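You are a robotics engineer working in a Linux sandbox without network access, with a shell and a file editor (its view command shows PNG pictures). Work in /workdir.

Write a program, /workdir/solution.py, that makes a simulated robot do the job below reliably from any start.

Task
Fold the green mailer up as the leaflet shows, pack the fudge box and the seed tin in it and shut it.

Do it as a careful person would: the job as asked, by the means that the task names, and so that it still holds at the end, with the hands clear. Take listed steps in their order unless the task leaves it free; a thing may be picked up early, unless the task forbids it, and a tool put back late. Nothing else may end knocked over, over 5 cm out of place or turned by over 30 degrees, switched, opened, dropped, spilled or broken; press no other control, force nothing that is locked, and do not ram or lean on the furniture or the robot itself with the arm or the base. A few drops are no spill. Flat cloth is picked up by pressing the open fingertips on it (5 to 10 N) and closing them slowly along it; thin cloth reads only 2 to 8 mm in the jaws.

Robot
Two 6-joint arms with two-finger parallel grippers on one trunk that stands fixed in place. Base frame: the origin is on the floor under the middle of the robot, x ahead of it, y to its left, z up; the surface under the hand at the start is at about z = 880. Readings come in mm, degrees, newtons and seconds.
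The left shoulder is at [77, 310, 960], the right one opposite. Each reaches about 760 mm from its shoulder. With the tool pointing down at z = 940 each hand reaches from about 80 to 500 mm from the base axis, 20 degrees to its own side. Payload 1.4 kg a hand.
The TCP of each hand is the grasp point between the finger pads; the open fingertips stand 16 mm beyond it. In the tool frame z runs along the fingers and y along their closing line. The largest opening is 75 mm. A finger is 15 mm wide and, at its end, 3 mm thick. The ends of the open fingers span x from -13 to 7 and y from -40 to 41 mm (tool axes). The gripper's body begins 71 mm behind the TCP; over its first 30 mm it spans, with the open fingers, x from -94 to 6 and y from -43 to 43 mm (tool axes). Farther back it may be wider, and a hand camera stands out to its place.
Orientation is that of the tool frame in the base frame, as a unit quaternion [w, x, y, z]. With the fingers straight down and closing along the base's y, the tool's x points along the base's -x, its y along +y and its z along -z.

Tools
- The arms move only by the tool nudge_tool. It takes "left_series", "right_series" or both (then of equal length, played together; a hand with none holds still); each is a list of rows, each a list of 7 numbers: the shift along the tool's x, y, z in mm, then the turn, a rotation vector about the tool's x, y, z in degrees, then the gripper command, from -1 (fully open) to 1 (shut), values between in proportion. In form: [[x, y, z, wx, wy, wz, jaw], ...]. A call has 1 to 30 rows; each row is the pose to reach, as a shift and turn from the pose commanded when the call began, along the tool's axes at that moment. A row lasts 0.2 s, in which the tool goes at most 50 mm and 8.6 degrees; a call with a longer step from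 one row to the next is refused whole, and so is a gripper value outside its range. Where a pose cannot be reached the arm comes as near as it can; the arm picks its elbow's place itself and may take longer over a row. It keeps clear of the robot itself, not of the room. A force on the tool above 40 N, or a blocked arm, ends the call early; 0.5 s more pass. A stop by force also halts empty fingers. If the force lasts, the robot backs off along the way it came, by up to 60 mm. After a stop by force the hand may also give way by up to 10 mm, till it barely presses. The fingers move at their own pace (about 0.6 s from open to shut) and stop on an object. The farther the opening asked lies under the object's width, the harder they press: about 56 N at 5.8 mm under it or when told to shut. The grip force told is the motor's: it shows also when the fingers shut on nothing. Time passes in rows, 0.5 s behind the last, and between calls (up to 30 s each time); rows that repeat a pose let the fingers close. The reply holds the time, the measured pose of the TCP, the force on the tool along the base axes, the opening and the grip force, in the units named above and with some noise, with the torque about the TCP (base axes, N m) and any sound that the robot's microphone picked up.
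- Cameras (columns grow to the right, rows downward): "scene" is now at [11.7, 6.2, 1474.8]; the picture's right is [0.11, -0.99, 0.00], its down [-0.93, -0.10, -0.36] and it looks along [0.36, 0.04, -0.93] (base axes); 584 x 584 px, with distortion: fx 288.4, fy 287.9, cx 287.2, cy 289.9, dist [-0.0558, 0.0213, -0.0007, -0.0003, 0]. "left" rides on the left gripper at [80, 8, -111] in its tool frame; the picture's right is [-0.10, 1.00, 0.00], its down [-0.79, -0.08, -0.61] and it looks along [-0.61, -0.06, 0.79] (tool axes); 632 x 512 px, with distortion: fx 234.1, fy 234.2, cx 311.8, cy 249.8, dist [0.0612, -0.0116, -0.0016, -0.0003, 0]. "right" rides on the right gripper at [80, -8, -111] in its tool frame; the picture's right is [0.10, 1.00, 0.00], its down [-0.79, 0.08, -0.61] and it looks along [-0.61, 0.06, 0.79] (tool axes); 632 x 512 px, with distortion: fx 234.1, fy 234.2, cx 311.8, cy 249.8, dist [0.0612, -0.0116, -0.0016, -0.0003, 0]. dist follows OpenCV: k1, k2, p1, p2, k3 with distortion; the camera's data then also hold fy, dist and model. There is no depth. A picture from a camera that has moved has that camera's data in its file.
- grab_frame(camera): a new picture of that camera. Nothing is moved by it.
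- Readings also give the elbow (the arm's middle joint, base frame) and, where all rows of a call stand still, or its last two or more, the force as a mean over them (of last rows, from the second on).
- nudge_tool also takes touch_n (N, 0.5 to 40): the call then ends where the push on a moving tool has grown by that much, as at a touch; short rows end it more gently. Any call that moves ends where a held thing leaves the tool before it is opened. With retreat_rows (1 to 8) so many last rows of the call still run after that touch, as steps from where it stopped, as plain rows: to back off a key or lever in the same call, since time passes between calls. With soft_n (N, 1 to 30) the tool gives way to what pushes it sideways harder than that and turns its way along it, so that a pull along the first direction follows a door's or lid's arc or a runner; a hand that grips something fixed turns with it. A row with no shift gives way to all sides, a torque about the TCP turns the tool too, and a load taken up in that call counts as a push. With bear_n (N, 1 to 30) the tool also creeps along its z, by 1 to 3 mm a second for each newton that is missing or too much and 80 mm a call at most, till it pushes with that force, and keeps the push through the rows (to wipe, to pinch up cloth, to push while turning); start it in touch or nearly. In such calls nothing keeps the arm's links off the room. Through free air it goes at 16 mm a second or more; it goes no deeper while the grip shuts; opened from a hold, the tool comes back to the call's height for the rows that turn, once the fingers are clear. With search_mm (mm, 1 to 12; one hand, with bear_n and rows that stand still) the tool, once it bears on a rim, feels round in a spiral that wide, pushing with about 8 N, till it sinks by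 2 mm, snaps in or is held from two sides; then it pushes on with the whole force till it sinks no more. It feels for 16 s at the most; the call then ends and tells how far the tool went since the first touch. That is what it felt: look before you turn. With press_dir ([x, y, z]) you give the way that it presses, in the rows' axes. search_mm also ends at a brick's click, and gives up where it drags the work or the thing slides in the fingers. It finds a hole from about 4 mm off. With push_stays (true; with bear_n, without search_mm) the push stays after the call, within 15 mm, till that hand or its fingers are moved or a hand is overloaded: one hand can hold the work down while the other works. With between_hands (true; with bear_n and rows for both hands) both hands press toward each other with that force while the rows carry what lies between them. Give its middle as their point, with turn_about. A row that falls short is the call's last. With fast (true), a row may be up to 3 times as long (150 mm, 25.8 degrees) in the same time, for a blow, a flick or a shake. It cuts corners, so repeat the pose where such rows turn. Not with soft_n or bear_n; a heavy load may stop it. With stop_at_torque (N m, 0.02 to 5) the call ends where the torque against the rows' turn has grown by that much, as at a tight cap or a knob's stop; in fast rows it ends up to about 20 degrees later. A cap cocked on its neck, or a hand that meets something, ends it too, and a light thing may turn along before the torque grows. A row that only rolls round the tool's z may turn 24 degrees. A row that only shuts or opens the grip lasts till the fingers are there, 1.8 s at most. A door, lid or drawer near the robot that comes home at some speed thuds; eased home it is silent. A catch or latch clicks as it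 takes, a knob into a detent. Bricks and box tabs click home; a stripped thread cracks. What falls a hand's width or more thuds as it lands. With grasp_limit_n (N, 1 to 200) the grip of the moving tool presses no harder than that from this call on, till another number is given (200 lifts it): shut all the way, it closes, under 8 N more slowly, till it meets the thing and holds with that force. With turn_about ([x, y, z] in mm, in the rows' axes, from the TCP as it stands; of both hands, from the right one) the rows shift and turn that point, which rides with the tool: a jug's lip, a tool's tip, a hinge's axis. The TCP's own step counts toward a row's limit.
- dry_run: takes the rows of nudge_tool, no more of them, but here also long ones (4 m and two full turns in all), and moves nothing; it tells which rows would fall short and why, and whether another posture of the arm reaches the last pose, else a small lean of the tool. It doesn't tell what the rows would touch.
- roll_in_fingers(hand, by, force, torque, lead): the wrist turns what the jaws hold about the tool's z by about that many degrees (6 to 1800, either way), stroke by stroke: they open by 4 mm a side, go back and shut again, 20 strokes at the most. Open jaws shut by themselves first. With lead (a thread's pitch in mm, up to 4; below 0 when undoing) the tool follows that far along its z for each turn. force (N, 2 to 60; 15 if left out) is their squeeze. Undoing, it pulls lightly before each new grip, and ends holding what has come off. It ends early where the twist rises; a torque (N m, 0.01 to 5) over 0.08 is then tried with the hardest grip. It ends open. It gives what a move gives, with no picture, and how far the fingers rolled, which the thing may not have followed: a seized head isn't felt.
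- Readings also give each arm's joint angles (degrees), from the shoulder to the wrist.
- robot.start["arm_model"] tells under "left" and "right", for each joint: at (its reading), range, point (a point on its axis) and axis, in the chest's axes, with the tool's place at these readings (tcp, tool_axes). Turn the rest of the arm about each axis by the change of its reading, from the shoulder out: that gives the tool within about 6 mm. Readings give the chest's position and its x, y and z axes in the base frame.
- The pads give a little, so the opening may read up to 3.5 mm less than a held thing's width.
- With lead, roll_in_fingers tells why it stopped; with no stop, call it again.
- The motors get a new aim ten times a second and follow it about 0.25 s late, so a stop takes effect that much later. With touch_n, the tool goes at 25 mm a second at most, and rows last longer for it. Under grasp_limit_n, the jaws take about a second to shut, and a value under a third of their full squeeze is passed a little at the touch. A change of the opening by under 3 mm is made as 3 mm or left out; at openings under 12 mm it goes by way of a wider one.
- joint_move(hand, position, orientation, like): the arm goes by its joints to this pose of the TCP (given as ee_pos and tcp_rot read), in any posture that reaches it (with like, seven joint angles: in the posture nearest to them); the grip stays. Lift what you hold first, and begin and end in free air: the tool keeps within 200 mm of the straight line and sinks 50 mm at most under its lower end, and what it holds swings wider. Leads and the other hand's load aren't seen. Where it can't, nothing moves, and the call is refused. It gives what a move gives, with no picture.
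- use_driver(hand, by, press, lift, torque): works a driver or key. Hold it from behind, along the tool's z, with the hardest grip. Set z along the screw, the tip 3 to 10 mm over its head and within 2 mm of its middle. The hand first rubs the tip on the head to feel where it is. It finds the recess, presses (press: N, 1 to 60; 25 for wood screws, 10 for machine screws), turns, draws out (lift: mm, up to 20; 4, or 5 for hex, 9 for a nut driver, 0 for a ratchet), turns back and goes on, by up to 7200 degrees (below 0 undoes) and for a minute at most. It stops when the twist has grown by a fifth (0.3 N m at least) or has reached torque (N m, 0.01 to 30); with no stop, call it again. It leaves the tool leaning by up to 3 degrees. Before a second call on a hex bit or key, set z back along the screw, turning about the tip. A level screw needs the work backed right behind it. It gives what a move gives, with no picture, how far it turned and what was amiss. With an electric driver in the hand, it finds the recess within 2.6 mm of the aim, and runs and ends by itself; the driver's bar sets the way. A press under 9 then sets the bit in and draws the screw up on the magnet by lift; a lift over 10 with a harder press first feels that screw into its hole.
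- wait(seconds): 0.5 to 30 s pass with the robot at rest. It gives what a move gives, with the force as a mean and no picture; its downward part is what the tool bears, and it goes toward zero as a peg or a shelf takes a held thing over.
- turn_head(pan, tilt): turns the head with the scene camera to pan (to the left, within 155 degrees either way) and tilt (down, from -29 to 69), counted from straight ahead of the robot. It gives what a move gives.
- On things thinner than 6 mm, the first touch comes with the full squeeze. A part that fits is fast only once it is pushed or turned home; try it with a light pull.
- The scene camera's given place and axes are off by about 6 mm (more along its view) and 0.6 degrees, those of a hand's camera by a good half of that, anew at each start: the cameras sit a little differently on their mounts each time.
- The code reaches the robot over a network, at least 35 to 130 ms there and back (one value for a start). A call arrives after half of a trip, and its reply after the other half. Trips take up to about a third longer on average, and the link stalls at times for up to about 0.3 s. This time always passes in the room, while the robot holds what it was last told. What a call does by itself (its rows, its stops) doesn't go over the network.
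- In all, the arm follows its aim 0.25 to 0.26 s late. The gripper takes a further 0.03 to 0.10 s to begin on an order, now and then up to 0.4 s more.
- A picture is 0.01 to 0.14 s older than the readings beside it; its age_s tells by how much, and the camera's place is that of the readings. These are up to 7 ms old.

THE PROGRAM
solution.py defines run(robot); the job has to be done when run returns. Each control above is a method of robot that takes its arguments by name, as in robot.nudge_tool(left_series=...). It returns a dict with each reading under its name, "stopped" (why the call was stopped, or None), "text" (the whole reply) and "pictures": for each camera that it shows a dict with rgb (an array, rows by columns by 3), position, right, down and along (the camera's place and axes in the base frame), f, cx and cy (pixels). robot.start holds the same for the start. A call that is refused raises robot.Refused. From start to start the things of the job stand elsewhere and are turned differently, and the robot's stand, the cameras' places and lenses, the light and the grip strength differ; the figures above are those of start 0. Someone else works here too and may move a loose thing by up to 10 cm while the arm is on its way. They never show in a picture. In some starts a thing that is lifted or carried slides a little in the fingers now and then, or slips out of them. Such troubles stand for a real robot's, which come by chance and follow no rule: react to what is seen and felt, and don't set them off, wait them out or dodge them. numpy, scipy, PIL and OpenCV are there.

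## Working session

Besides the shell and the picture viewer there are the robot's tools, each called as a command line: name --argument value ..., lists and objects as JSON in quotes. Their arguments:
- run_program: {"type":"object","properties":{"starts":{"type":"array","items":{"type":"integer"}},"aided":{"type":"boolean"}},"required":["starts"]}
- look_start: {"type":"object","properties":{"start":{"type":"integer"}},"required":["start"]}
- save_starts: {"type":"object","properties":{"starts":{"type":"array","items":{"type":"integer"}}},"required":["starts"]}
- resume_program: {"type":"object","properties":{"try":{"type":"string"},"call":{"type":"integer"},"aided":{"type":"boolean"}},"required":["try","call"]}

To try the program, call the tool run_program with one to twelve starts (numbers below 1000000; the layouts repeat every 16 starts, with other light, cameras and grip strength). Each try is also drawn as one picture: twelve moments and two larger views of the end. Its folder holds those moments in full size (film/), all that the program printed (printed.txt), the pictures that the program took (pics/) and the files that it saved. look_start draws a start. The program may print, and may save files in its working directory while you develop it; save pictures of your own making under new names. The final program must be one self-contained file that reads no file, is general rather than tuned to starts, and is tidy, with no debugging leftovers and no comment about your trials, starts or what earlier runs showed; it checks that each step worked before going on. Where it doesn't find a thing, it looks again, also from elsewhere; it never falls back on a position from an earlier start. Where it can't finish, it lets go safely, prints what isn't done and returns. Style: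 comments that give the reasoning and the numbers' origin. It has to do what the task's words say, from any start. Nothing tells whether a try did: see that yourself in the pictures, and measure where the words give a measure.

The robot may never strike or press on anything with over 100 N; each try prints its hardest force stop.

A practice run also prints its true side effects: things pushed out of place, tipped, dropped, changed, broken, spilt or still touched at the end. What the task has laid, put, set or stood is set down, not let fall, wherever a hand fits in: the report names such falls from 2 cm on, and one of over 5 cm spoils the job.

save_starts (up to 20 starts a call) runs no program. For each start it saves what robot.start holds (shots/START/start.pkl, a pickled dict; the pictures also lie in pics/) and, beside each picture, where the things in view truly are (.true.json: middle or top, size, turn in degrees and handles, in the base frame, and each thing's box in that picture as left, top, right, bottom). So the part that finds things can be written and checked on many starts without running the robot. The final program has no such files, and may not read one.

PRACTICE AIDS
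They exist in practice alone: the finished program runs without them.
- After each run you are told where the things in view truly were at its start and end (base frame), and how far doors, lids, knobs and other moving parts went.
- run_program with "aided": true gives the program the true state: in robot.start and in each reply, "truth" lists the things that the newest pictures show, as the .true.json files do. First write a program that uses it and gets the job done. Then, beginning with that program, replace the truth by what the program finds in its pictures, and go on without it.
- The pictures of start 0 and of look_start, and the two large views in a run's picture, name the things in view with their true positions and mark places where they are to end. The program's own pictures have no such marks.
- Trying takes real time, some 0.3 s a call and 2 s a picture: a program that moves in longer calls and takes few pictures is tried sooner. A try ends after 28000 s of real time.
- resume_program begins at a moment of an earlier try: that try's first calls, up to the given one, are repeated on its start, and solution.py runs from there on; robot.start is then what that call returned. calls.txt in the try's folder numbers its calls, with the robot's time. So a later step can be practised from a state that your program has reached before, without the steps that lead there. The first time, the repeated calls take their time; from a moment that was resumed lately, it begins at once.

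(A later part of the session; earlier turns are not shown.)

```bash
cd /workdir; dev/lg "" 170 | grep -v "travel:"
```

```text
/workdir/runs/056_start5
== 0 raise the front wall from call 28 t=36
   look 33 approach moved[1.5 0.5 0. ] err[ 2.4 -0.1  0.4] 5s
[34 45] raise_front:1083 l[34 85 2] d[6 1 4] F[0 0 26] w0.0 M[310 138 742]-79
[35 46] raise_front:1086 r[64 -104 15] d[0 0 -1] F[0 0 2] w75.0
[36 47] raise_front:1086 r[65 -104 12] d[0 0 -1] F[1 -3 4] w75.0
[37 48] raise_front:1086 r[64 -104 12] d[0 0 -3] F[2 0 10] w75.0
[38 50] raise_front:1091 l[34 82 3] d[6 4 4] F[-2 3 25] w0.0 r[60 -74 12] d[4 -23 -5] F[3 -4 15] w75.0
[39 54] raise_front:1093 r[61 -42 116] d[3 -25 0] F[-1 -1 -1] w75.0
[40 56] raise_front:1095 r[65 -106 15] d[-1 1 0] F[1 0 1] w75.0
[41 57] raise_front:1097 r[59 -70 16] d[5 -27 -1] F[-1 1 -2] w75.0
[42 59] raise_front:1098 l[26 58 9] d[3 9 2] F[0 0 20] w45.3
[43 60] raise_front:1099 l[33 47 2] d[19 13 8] F[-9 6 30] w45.6 M[310 138 741]-79
[44 63] raise_front:1100 r[62 -60 50] d[4 -27 0] F[-1 2 -2] w67.0 M[310 137 741]-79
[45 69] raise_front:1102 l[34 51 1] d[17 9 6] F[-8 0 30] w45.3 r[90 4 15] d[-14 -13 20] F[0 -3 1] w22.3 M[310 137 742]-79
[46 71] raise_front:1102 l[34 51 1] d[17 9 6] F[-9 1 30] w45.3 r[90 4 15] d[-14 -13 20] F[0 -2 2] w22.3
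[47 73] raise_front:1105 r[76 -75 102] d[0 -1 1] F[0 0 -2] w22.3
[48 74] raise_front:1107 l[50 61 56] d[1 -1 2] F[0 0 -4] w45.6
   look 53 step moved[-1.1 -0.9  0.1] err[ 0.3 -0.8  0.6] TILT=-0/0 FR=0/-0 BA=0/-0 4s
   look 58 approach moved[ 0.9  0.3 -0.1] err[ 1.2 -0.5  0.5] 5s
[59 87] raise_front:1083 l[33 86 3] d[7 0 3] F[-1 0 24] w0.0
[60 88] raise_front:1086 r[65 -106 16] d[-1 2 -1] F[1 -2 1] w74.7
[61 89] raise_front:1086 r[66 -106 14] d[-1 1 -2] F[1 -1 6] w74.7
[62 91] raise_front:1091 l[33 82 3] d[7 4 4] F[1 5 25] w0.0 r[59 -70 14] d[6 -27 -6] F[2 -1 9] w74.7
[63 95] raise_front:1093 r[62 -41 117] d[2 -26 1] F[1 -1 -1] w74.7
[64 97] raise_front:1095 r[64 -105 18] d[0 0 -1] F[1 0 2] w74.7
[65 98] raise_front:1097 r[59 -70 19] d[5 -27 -2] F[-1 1 -2] w74.7
[66 100] raise_front:1098 l[25 56 9] d[4 10 2] F[0 2 19] w45.0
[67 101] raise_front:1099 l[31 47 1] d[20 13 9] F[-7 6 31] w45.3 M[310 137 741]-79
[68 104] raise_front:1100 r[62 -59 54] d[4 -27 -1] F[1 -1 -1] w66.7
[69 110] raise_front:1102 l[33 50 1] d[19 10 7] F[-8 0 30] w45.0 r[90 2 14] d[-14 -11 22] F[1 -2 1] w22.0 M[310 137 742]-79
[70 112] raise_front:1102 l[33 50 1] d[19 10 7] F[-8 -1 29] w45.0 r[90 2 14] d[-14 -11 22] F[0 -2 2] w22.0
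[71 114] raise_front:1105 r[75 -75 103] d[0 -1 -1] F[0 0 -2] w22.0
[72 115] raise_front:1107 l[50 60 55] d[2 0 2] F[0 2 -2] w45.6
   look 77 step moved[-0.7 -0.5  0.1] err[ 0.5 -1.   0.6] TILT=-0/0 FR=0/-0 BA=0/-0 4s
   look 82 approach moved[ 1.6  1.  -0.1] err[ 2.1 -0.   0.4] 4s
[83 128] raise_front:1083 l[35 86 3] d[5 0 4] F[0 3 24] w0.0
[84 130] raise_front:1086 r[65 -105 15] d[-1 1 -1] F[0 -2 2] w75.0
[85 131] raise_front:1086 r[66 -105 13] d[-1 1 -2] F[0 -2 5] w75.0
[86 132] raise_front:1086 r[65 -105 13] d[-1 1 -4] F[1 -1 12] w75.0
[87 133] raise_front:1091 l[35 83 2] d[5 3 4] F[-2 6 25] w0.0 r[60 -74 13] d[4 -23 -5] F[3 -4 11] w75.0
[88 137] raise_front:1093 r[60 -42 117] d[4 -26 0] F[-1 -2 -2] w75.0
[89 139] raise_front:1095 r[66 -105 17] d[-2 0 -1] F[0 0 2] w75.0
[90 141] raise_front:1097 r[59 -68 19] d[5 -29 -3] F[0 1 0] w75.0
[91 142] raise_front:1098 l[25 57 10] d[3 9 2] F[1 1 19] w45.3
[92 144] raise_front:1099 l[33 46 2] d[19 14 7] F[-7 5 30] w45.3 M[310 137 741]-79
[93 146] raise_front:1100 r[63 -60 51] d[3 -27 1] F[0 1 -2] w67.0
[94 152] raise_front:1102 l[34 50 1] d[18 10 6] F[-8 0 30] w45.3 r[90 3 14] d[-14 -12 21] F[-1 -2 0] w22.0 M[310 137 742]-79
[95 154] raise_front:1102 l[34 50 1] d[18 10 6] F[-7 0 30] w45.3 r[90 3 14] d[-14 -12 21] F[1 -1 0] w22.0
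[96 156] raise_front:1105 r[76 -76 101] d[0 1 2] F[0 2 -2] w22.0
[97 157] raise_front:1107 l[49 60 56] d[3 0 1] F[3 4 -3] w45.6
   look 102 step moved[-1.2 -0.8  0.1] err[ 0.9 -0.8  0.5] TILT=-0/0 FR=0/-0 BA=0/-0 5s
FAILED <run_path>.Trouble: it did not work in three goes ['step:910']
```

```bash
cd /workdir; wc -l src/*; cat src/a_geometry.py src/b_arm.py
```

```text
  112 src/a_geometry.py
  155 src/b_arm.py
  101 src/c_mailer.py
  287 src/d_vision.py
  185 src/e_motion.py
  656 src/f_job.py
 1496 total
"""Fold the green roll-end mailer, pack the fudge box and the seed tin in it, and shut it.

The order is the leaflet's: front and back wall up, the four ears in, each side rolled over its
ears until the tabs click, the goods in, wings and tuck flap in, lid down.

The flat blank, whose shape is known, first serves to calibrate the arms and cameras. From then
on its outline is fitted in the pictures before every step (where does it lie?) and after it (did
the fold take?). Creases keep only about 55 % of a bend, so most are folded well past their goal.

Units are mm, degrees and N. A pose is a 4 x 4 matrix. The box frame has its origin on the table
under the middle of the base, u to the right, v toward the lid and z up.
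"""
import re
from itertools import product
from typing import NamedTuple

import cv2
import numpy as np
from scipy.ndimage import gaussian_filter, map_coordinates
from scipy.optimize import least_squares
from scipy.spatial import cKDTree
from scipy.spatial.transform import Rotation


class Trouble(Exception):
    """A step cannot be done, or did not work although it was repeated."""


# ---------------------------------------------------------------------------------- geometry

U, V, Z = np.eye(3)


def sind(angle):
    return np.sin(np.radians(angle))


def cosd(angle):
    return np.cos(np.radians(angle))


def pose(rotation, position):
    T = np.eye(4)
    T[:3, :3], T[:3, 3] = rotation, position
    return T


def shift(vector):
    return pose(np.eye(3), vector)


def turn(axis, angle):
    """Rotation matrix about a unit axis."""
    x, y, z = axis
    K = np.array([[0, -z, y], [z, 0, -x], [-y, x, 0]])
    return np.eye(3) + sind(angle) * K + (1 - cosd(angle)) * K @ K


def about(point, axis, angle):
    """The motion that turns about the line through a point."""
    R = turn(axis, angle)
    return pose(R, point - R @ point)


def inv(T):
    return pose(T[:3, :3].T, -T[:3, :3].T @ T[:3, 3])


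def apply(T, points):
    return np.asarray(points, float) @ T[:3, :3].T + T[:3, 3]


def to_six(T):
    """A pose as shift and rotation vector, the form of a row of nudge_tool."""
    return np.concatenate([T[:3, 3], Rotation.from_matrix(T[:3, :3]).as_rotvec(degrees=True)])


def from_six(six):
    return pose(Rotation.from_rotvec(six[3:], degrees=True).as_matrix(), six[:3])


def apart(A, B):
    """Distance and angle between two poses."""
    return np.linalg.norm(to_six(inv(A) @ B).reshape(2, 3), axis=1)


def between(A, B, share):
    return A @ from_six(share * to_six(inv(A) @ B))


def level(x, y, z, yaw):
    return pose(turn(Z, yaw), [x, y, z])


def yaw_of(T):
    return np.degrees(np.arctan2(T[1, 0], T[0, 0]))


def leaning(inward, backward, azimuth):
    """Axes of the right tool in the box frame. The fingers point down, tilted toward the box's
    middle and toward the lid. The camera rides inward (azimuth 0), in front (-90) or outward."""
    across = np.cross(-Z, [-sind(inward) / cosd(inward), sind(backward) / cosd(backward), -1])
    slope = np.linalg.norm(across)
    tilt = turn(across / (slope + 1e-12), np.degrees(np.arctan(slope)))
    return tilt @ turn(Z, -azimuth) @ turn(V, 180)


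def to_block(points, low, high):
    """Distance of points from a block that is square to the axes."""
    return np.linalg.norm(np.maximum(np.maximum(low - points, points - high), 0), axis=-1)


# -------------------------------------------------------------------------------------- arms

TIP = 16  # the fingertips stand this far beyond the TCP
OPEN = 75


class Aim(NamedTuple):
    """Where a hand is truly to be, its opening and the force that it is to exert."""
    pose: np.ndarray
    gap: float
    force: np.ndarray = np.zeros(3)

    def moved(self, motion):
        return self._replace(pose=motion @ self.pose)

    def withdrawn(self, back, up=0):
        """Drawn back along the fingers and lifted, pressing on nothing."""
        return Aim(shift(up * Z) @ self.pose @ shift(-back * Z), self.gap)

    def opened(self, gap):
        return self._replace(gap=gap)

    def pressing(self, force):
        return self._replace(force=np.asarray(force, float))


class Arm:
    """Kinematics of one arm, and the difference between where it is read and where it is."""

    # Joints of the left arm at the angles HOME, and their ranges, from the robot's arm model.
    HOME = np.array([0, 0, 90, 0, 90, 0])
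    POINTS = np.array([[60, 300, 919.1], [80, 300, 960], [80, 300, 1224],
                       [325, 300, 1284], [399, 300, 1284], [434.3, 300, 1284]])
    AXES = np.array([[0, 0, -1], [0, 1, 0], [0, 1, 0], [0, 1, 0], [0, 0, 1], [-1, 0, 0]])
    LOW = np.array([-148, -88, 2, -88, 2, -118])
    HIGH = np.array([173, 118, 175, 88, 178, 118])
    # N m per radian, from how far the hand stays behind its command under a known push.
    STIFFNESS = np.array([330, 330, 190, 20, 13, 10])
    # Sag that the motors do not see, in degrees per metre of the hand's lever. This and the tilt
    # of the mount in placed() belong to the arm's build and were measured with its camera.
    SAG = np.array([0, 1.14, 0.65, 4.5, 6.46, 0])
    # Usual size of what calibrate() finds: offsets of the six joints, a shift of the whole arm,
    # and the shift and turn of the camera on its mount.
    SPREAD = np.array([.6, .4, .5, 2.5, 1.3, 1.9, 2.5, 1.5, 1, 2, 2, 3.2, .25, .25, .2])

    def __init__(self, name, start):
        self.name = name
        self.side = 1 if name == 'left' else -1
        self.errors = np.zeros(15)
        self.command = self.read(start)
        self.mount = inv(self.command) @ camera_pose(start['pictures'][name])
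        self.aim = Aim(self.true_pose(self.command), OPEN)
        self.adrift = True  # command is a reading, which is some mm off what the robot holds

    def read(self, reply):
        w, x, y, z = reply[self.name + '_tcp_rot']
        return pose(Rotation.from_quat([x, y, z, w]).as_matrix(), reply[self.name + '_ee_pos'])

    def chain(self, angles):
        """Tool poses, joint points and joint axes for rows of joint angles."""
        angles = np.atleast_2d(angles) - self.HOME
        T = np.tile(np.eye(4), (len(angles), 1, 1))
        points, axes = [], []
        for point, axis, q in zip(self.POINTS * [1, self.side, 1],
                                  self.AXES * [self.side, 1, self.side], angles.T):
            points.append(T[:, :3, :3] @ point + T[:, :3, 3])
            axes.append(T[:, :3, :3] @ axis)
            joint = np.tile(np.eye(4), (len(angles), 1, 1))
            joint[:, :3, :3] = Rotation.from_rotvec(np.outer(q, axis), degrees=True).as_matrix()
            joint[:, :3, 3] = point - joint[:, :3, :3] @ point
            T = T @ joint
        tool = pose(turn(V, 90), [565.3, 300 * self.side, 1240])
        return T @ tool, np.stack(points, 1), np.stack(axes, 1)

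    def solve(self, T):
        """Joint angles for a tool pose, and the degrees left to the nearest limit (< 0: none)."""
        x, z = T[:3, 0], T[:3, 2]
        wrist = T[:3, 3] - 44 * x - 166.3 * z - [60, 300 * self.side, 960]
        heading = np.arctan2(wrist[1], wrist[0])
        ahead = np.array([np.cos(heading), np.sin(heading), 0])
        across = np.array([-ahead[1], ahead[0], 0])
        # Joints 2 to 4 are parallel: a two-link arm in the upright plane through the wrist.
        pitch = np.arctan2(-z[2], z @ ahead)
        out = np.hypot(wrist[0], wrist[1]) - 20 - 74 * np.cos(pitch)
        up = wrist[2] + 74 * np.sin(pitch)
        upper, fore, reach = 264, np.hypot(245, 60), np.hypot(out, up)
        bend = np.arccos(np.clip((reach**2 - upper**2 - fore**2) / (2 * upper * fore), -1, 1))
        q2 = np.arctan2(out, up) - np.arctan2(fore * np.sin(bend), upper + fore * np.cos(bend))
        q3 = bend + np.arctan2(60, 245)
        q4 = (pitch - q2 - q3 + 1.5 * np.pi) % (2 * np.pi) - np.pi
        q5 = np.pi / 2 + self.side * np.arcsin(np.clip(z @ across, -1, 1))
        x0 = -ahead * np.sin(pitch) - Z * np.cos(pitch)
        roll = np.arctan2(-T[:3, 1] @ x0, x @ x0)
        q = np.degrees([-self.side * heading, q2, q3, q4, q5, -self.side * roll])
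        return q, min((q - self.LOW).min(), (self.HIGH - q).min(), (upper + fore - reach) / 1.5)

    def torques(self, q, point, force):
        """Joint torques (N m) of a force at a point that is given in the tool frame."""
        (T,), (points,), (axes,) = self.chain(q)
        return np.cross(axes, apply(T, point) - points) @ force / 1000

    def offsets(self, q):
        return self.errors[:6] + self.SAG * self.torques(q, [-44, 0, -110], -Z)

    def placed(self):
        """Where the arm as a whole truly stands. The joint offsets are made up for at one
        posture, hand down in front of the shoulder, so the tool is read rightly there."""
        posture = np.array([0, 20, 80, 80, 90, 0])
        read, true = self.chain([posture, posture + self.errors[:6]])[0][:, :3, 3]
        return shift(self.errors[6:9] + [-0.5, 0, 2.8] + read - true) @ about(read, V, -1.13)

    def true_pose(self, read):
        q = self.solve(read)[0]
        return self.placed() @ self.chain(q + self.offsets(q))[0][0]

    def true_camera(self, read_camera):
        return self.true_pose(read_camera @ inv(self.mount)) @ self.mount @ from_six(self.errors[9:])

    def angles_for(self, aim):
        """The joint angles to command, and the degrees left to a limit. The joints are soft, so
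        a force is had by aiming past the spot."""
        q, margin = self.solve(inv(self.placed()) @ aim.pose)
        q += np.degrees(self.torques(q, TIP * Z, aim.force) / self.STIFFNESS) - self.offsets(q)
        return q, min(margin, (q - self.LOW).min(), (self.HIGH - q).min())

    def command_for(self, aim):
        q, margin = self.angles_for(aim)
        if margin < -1:
            raise Trouble(f'the {self.name} hand cannot reach')
        return self.chain(q)[0][0]

    def balls(self, angles, gap, load=()):
        """Centres (for each row of angles) and radii of balls that cover hand and forearm."""
        fingers = [(x, side * (gap / 2 + half), z, half + 5) for side in (-1, 1)
                   for x, z, half in ((-1, 10, 2), (-4, -6, 4), (-9, -24, 8), (-16, -46, 12))]
        rack = [(x, y, -84, 19) for x in (-79, -56, -32, -9) for y in (-29, 0, 29)]
        rest = [(-44, 0, -115, 33), (-44, 0, -145, 33), (10, 0, -135, 12), (45, 0, -135, 14),
                (87, 8 * self.side, -121, 24)]
        hand = np.array(fingers + rack + rest + list(load), float)
        T, joints, _ = self.chain(angles)
        on_hand = hand[:, :3] @ T[:, :3, :3].transpose(0, 2, 1) + T[:, None, :3, 3]
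        on_arm = [joints[:, 4]] + [joints[:, 3] + t * (joints[:, 2] - joints[:, 3])
                                   for t in (0, .2, .4, .6, .8)]
        return (np.concatenate([on_hand, np.stack(on_arm, 1)], 1),
                np.concatenate([hand[:, 3], [40, 45, 38, 38, 38, 38]]))


def self_clearance(centres, radii, other):
    """Room of each ball beyond the 38 mm that the robot keeps from its own shoulder plate and
    from the balls of its other arm."""
    to_plate = to_block(centres, np.array([-81, -420, 873]), np.array([145, 420, 893]))
    to_other = np.linalg.norm(centres[..., None, :] - other[0], axis=-1) - other[1]
    return np.minimum(to_plate, to_other.min(-1)) - radii - 38
```

```bash
cd /workdir; cat src/c_mailer.py src/e_motion.py
```

```text
# ------------------------------------------------------------------------------------ mailer

CARD = 2.9  # thickness


class Panel:
    """One stiff piece of the blank: the crease that joins it to its parent, and its outline."""

    def __init__(self, parent, hinge, axis, outline):
        self.parent, self.hinge, self.axis = parent, np.array([*hinge, CARD / 2]), axis
        corners = np.array(outline, np.float32)
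        if cv2.contourArea(corners, oriented=True) < 0:
            corners = corners[::-1].copy()
        rim, along = [], []
        for a, b in zip(corners, np.roll(corners, -1, axis=0)):
            length = np.linalg.norm(b - a)
            count = int(length / 6) + 1
            rim += [a + (b - a) * (k + 0.5) / count for k in range(count)]
            along += [(b - a) / length] * count
        (u0, v0), (u1, v1) = corners.min(0), corners.max(0)
        grid = [p for p in product(np.arange(u0 + 4, u1, 9), np.arange(v0 + 4, v1, 9))
                if cv2.pointPolygonTest(corners, (float(p[0]), float(p[1])), False) > 0]
        self.corners, self.rim, self.cloud = (
            np.insert(np.array(p, float), 2, CARD / 2, axis=1) for p in (corners, rim, rim + grid))
        self.along = np.insert(np.array(along, float), 2, 0, axis=1)


def die_cut():
    """The panels as they lie flat, measured in hand-camera pictures. Parents come first."""
    def whole(half):
        return half + [(-u, v) for u, v in half[::-1]]

    notch = [(4, -120.8), (9, -124.8), (11, -131)]
    panels = {
        # While the back wall is bent but little, the lid outweighs the base and tips it up.
        'base': Panel(None, (0, 66.5), -U, whole([(108.4, -66.5), (108.4, 66.5)])),
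        'front': Panel('base', (0, -66.5), -U, whole(notch + [(105, -131), (105, -66.5)])),
        'back': Panel('base', (0, 66.5), U, whole([(105, 66.5), (105, 131.5)])),
        'lid': Panel('back', (0, 131.5), U, whole([(97.3, 131.5), (97.3, 261.5)])),
        'flap': Panel('lid', (0, 261.5), U,
                      whole([(91.7, 261.5), (91.7, 301), (86, 315), (71, 322)]))}
    for side, sign in (('left', -1), ('right', 1)):
        for name, parent, outline in (
                ('front ear', 'front',
                 [(105, -129.3), (143, -126.3), (167, -112.7), (167, -69.7), (105, -69.7)]),
                ('back ear', 'back',
                 [(105, 69.7), (167, 69.7), (167, 113), (143, 126.7), (105, 129.6)]),
                ('outer wall', 'base',
                 [(108.4, -67.6), (173.4, -67.6), (173.4, 67.6), (108.4, 67.6)]),
                ('wall top', side + ' outer wall',
                 [(173.4, -63.3), (180, -63.3), (180, 63.3), (173.4, 63.3)]),
                ('inner wall', side + ' wall top',
                 [(180, -63), (243.2, -60.4), (243.2, 60.4), (180, 63)]),
                ('wing', 'lid', [(97.3, 135.3), (112, 139.7), (125.2, 149.7), (136, 162.5),
                                 (152.5, 189.5), (152.5, 236.7), (97.3, 255.6)])):
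            panels[f'{side} {name}'] = Panel(parent, (sign * outline[0][0], 0), -sign * V,
                                             [(sign * u, v) for u, v in outline])
    return panels


PANELS = die_cut()


def folded(name, folds):
    """The motion that takes a panel from the flat blank to where these fold angles put it."""
    if name is None:
        return np.eye(4)
    panel = PANELS[name]
    return folded(panel.parent, folds) @ about(panel.hinge, panel.axis, folds.get(name, 0))


class Box(NamedTuple):
    """The mailer's pose on the table and the angle of each crease (0: flat)."""
    pose: np.ndarray
    folds: dict

    def frames(self):
        frames = {None: self.pose}
        for name, panel in PANELS.items():
            frames[name] = frames[panel.parent] @ about(panel.hinge, panel.axis,
                                                        self.folds.get(name, 0))
        return [frames[name] for name in PANELS]

    def cloud(self):
        return np.vstack([apply(F, p.cloud) for F, p in zip(self.frames(), PANELS.values())])

    def bent(self, folds):
        return Box(self.pose, {**self.folds, **folds})

    def slid(self, du, dv, angle):
        return Box(self.pose @ level(du, dv, 0, angle), self.folds)

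    def aim(self, arm, tip, axes, gap=0, force=(0, 0, 0)):
        """An aim from the point between the fingertips, the tool's axes and a force in the box
        frame. They are written for the right hand and mirrored for the left one."""
        mirror = np.array([-arm.side, 1, 1])
        axes = mirror[:, None] * axes * [1, -arm.side, 1]
        return Aim(self.pose @ pose(axes, mirror * tip - TIP * axes[:, 2]), gap,
                   self.pose[:3, :3] @ (mirror * force))


# ------------------------------------------------------------------------------------ motion

def plan_route(arm, first, last, room):
    """Rows of joint angles from first to last that keep the hand's balls 28 mm from everything,
    or less near the two ends. room gives each ball's clearance for rows of angles."""
    lever = np.array([7, 7, 6, 5, 3.5, 2.5])  # mm that a degree of each joint moves the hand
    at_first, at_last = room(np.array([first, last]))

    def trace(via, step):
        corners = np.vstack([first, via, last])
        way = np.cumsum(np.r_[0, np.linalg.norm(np.diff(corners, axis=0) * lever, axis=1) + 1e-6])
        along = np.linspace(0, way[-1], int(way[-1] / step) + 3)
        return np.column_stack([np.interp(along, way, q) for q in corners.T]), along

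    def judge(via):
        angles, along = trace(via, 22)
        gain = 0.2 * along[:, None]
        wanted = np.minimum(28, np.minimum(at_first + gain, at_last + gain[::-1]))
        short = np.maximum(wanted - room(angles), 0).max(1)
        return along[-1] + 2 * (short**2).sum(), short.max(), via

    # Three corners are shaken at random: now as detours of the tool, now as small changes.
    rng = np.random.default_rng(0)
    ends = arm.chain([first, last])[0]
    cost, short, via = judge(first + np.outer([.2, .5, .8], last - first))
    for k in range(1200):
        if short < 4 and (k == 0 or k > 330):
            break
        if k % 400 < 120:
            shares = np.sort(rng.choice([0, .25, .5, .75, 1], 3))
            detours = rng.uniform([-130, -60, 0], [40, 60, 150]) * rng.random((3, 1))
            trial = [arm.solve(shift(d) @ between(*ends, s))[0] for s, d in zip(shares, detours)]
        else:
            corners = np.vstack([first, via, last])
            straighter = ((corners[:-2] + corners[2:]) / 2 - via) * rng.random(6)
            shake = rng.normal(size=6) * rng.choice([12, 35, 90]) / lever
            trial = via + (shake if k % 2 else straighter) * rng.choice([0, .5, 1], size=(3, 1))
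        cost, short, via = min((cost, short, via), judge(np.clip(trial, arm.LOW + 4, arm.HIGH - 4)),
                               key=lambda verdict: verdict[0])
    if short > 18:
        raise Trouble(f'there is no free way for the {arm.name} hand')
    return trace(via, 4)[0]


class Body:
    """The robot: moves its two arms round the mailer and takes its pictures."""

    def __init__(self, robot):
        self.robot, self.reply = robot, robot.start
        self.left, self.right = self.arms = [Arm(name, robot.start) for name in ('left', 'right')]
        self.scene_error = np.eye(4)
        # Until it is found, only the height counts: that of an ordinary table.
        self.box = Box(level(400, 150, 740, -90), {})

    def other(self, arm):
        return self.right if arm is self.left else self.left

    def width(self, arm):
        return self.reply[arm.name + '_width']

    def lag(self, arm):
        """How far the fingertips stand off their aim; in free air the height is good to 1 mm."""
        return apply(arm.true_pose(arm.read(self.reply)), TIP * Z) - apply(arm.aim.pose, TIP * Z)

    def picture(self, camera):
        return View(self.robot.grab_frame(camera=camera)['pictures'][camera])

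    def view(self, arm=None):
        """A picture of an arm's camera or of the scene camera, from where that truly is."""
        view = self.picture(arm.name if arm else 'scene')
        view.pose = arm.true_camera(view.pose) if arm else view.pose @ self.scene_error
        return view

    def ease(self, stance):
        """The least room that the aims of a stance (by arm) leave: degrees to a joint's limit, or
        mm to the robot itself, or from the table to all of the hand behind the fingers."""
        rooms, balls = [], {arm: (np.zeros((1, 3)), 0) for arm in self.arms}
        for arm, aim in stance.items():
            angles, margin = arm.angles_for(aim)
            (centres,), radii = arm.balls(angles, aim.gap)
            balls[arm] = centres, radii
            rooms += [margin - 5, (centres[:, 2] - radii)[8:].min() - self.box.pose[2, 3]]
        return min(rooms + [self_clearance(*balls[arm], balls[self.other(arm)]).min()
                            for arm in stance])

    def choose(self, options, stances):
        """The first option whose stances leave ample room, or else the one that leaves most."""
        best, most = None, -5  # the balls are about 5 mm bigger than the hand
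        for option in options:
            room = np.inf
            for stance in stances(option):
                room = min(room, self.ease(stance))
                if room <= most:
                    break
            else:
                best, most = option, room
                if most > 10:
                    break
        if best is None:
            raise Trouble('it is out of reach')
        return best

    def play(self, rows, **options):
        """Send rows of aims (by arm); the shorter series holds its last aim."""
        count = max(map(len, rows.values()))
        rows = {arm: aims + aims[-1:] * (count - len(aims)) for arm, aims in rows.items()}
        commands = {arm: [arm.command_for(aim) for aim in aims] for arm, aims in rows.items()}
        for first in range(0, count, 30):
            part = range(first, min(first + 30, count))
            self.reply = self.robot.nudge_tool(**options, **{
                arm.name + '_series': [[*to_six(inv(arm.command) @ commands[arm][k]).tolist(),
                                        float(1 - 2 * rows[arm][k].gap / OPEN)] for k in part]
                for arm in rows})
            for arm in rows:
                arm.aim, arm.command = rows[arm][part[-1]], commands[arm][part[-1]]
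            if self.reply['stopped'] or 'out of reach' in self.reply['text']:
                # The robot now counts its rows from where the hands have got to.
                for arm in rows:
                    arm.command, arm.adrift = arm.read(self.reply), True
                    arm.aim = Aim(arm.true_pose(arm.command), arm.aim.gap)
                # Jaws that slide along a panel look to the robot as if they had lost it.
                slid = re.search(r'row (\d+) .*held thing left', self.reply['text'])
                if not slid:
                    raise Trouble(self.reply['stopped'] or 'a hand fell short of its aim')
                done = first + int(slid[1]) - 1
                return self.move({arm: aims[done:] for arm, aims in rows.items()}, **options)

    def move(self, ways, step=20, swing=7, hold=0, **options):
        """Take each arm straight through its aims, by at most step mm and swing degrees in a row
        (0.2 s), and stay for hold rows. An aim's opening is asked for all the way to it."""
        rows = {arm: [] for arm in ways}
        for arm, aims in ways.items():
            for last, aim in zip([arm.aim] + aims, aims):
                span = apart(arm.command_for(last), arm.command_for(aim))
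                count = int((span / [step, swing]).max()) + 1
                rows[arm] += [Aim(between(last.pose, aim.pose, share), aim.gap,
                                  last.force + share * (aim.force - last.force))
                              for share in np.arange(1, count + 1) / count]
        count = max(map(len, rows.values())) + hold
        self.play({arm: aims + aims[-1:] * (count - len(aims)) for arm, aims in rows.items()},
                  **options)

    def travel(self, arm, goal, load=()):
        """Take a hand through free air to a goal. load: balls that cover what it carries."""
        cloud = cKDTree(self.box.cloud()[::3])
        other = self.other(arm)
        (others,), other_radii = other.balls(other.solve(other.aim.pose)[0], other.aim.gap)
        gap = max(self.width(arm), goal.gap)

        def room(angles):
            centres, radii = arm.balls(angles, gap, load)
            # Besides the mailer: the goods on the table (30 mm high), and the room to the right
            # of the table and behind the work, where the counter and the leaflet stand.
            to_things = np.min([cloud.query(centres, distance_upper_bound=90)[0],
                                centres[..., 2] - self.box.pose[2, 3] - 30,
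                                to_block(centres, [-999, -999, 0], [999, -470, 960]),
                                to_block(centres, [680, -999, 0], [999, 999, 1000])], axis=0)
            to_self = self_clearance(centres, radii, (others[::2], other_radii[::2]))
            return np.minimum(to_things - radii, to_self + 13)

        arm.command_for(goal)  # raises if it is out of reach
        poses = arm.chain(plan_route(arm, arm.solve(arm.aim.pose)[0], arm.solve(goal.pose)[0],
                                     room))[0]
        # Fast rows of up to 70 mm and 17 degrees, with a soft start and end.
        way = np.cumsum([0] + [(apart(*pair) / [70, 17]).max() for pair in zip(poses, poses[1:])])
        time = np.linspace(0, 1, int(way[-1] * 1.25) + 3)[1:-1]
        stations = way[-1] * (0.55 * time + 0.45 * (1 - np.cos(np.pi * time)) / 2)
        rows = [Aim(poses[k], goal.gap) for k in np.searchsorted(way, stations)]
        self.play({arm: rows + [goal] * 2}, fast=True)
        if arm.adrift:
            # Only this call takes a pose outright, so it brings the two commands together again.
            x, y, z, w = Rotation.from_matrix(arm.command[:3, :3]).as_quat().tolist()
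            self.reply = self.robot.joint_move(
                hand=arm.name, position=arm.command[:3, 3].tolist(), orientation=[w, x, y, z],
                like=self.reply[arm.name + '_joint angles'])
            arm.adrift = False

    def release(self, arm, gap=38):
        """Stop pressing, open the jaws and draw the hand back along its fingers."""
        loose = Aim(arm.aim.pose, max(gap, arm.aim.gap))
        back, up = self.choose([(60, 5), (45, 25), (20, 50), (0, 5)],
                               lambda way: [{arm: loose.withdrawn(*way)}])
        self.move({arm: [loose] * 3 + [loose.withdrawn(back, up)]}, step=25, grasp_limit_n=200)
```

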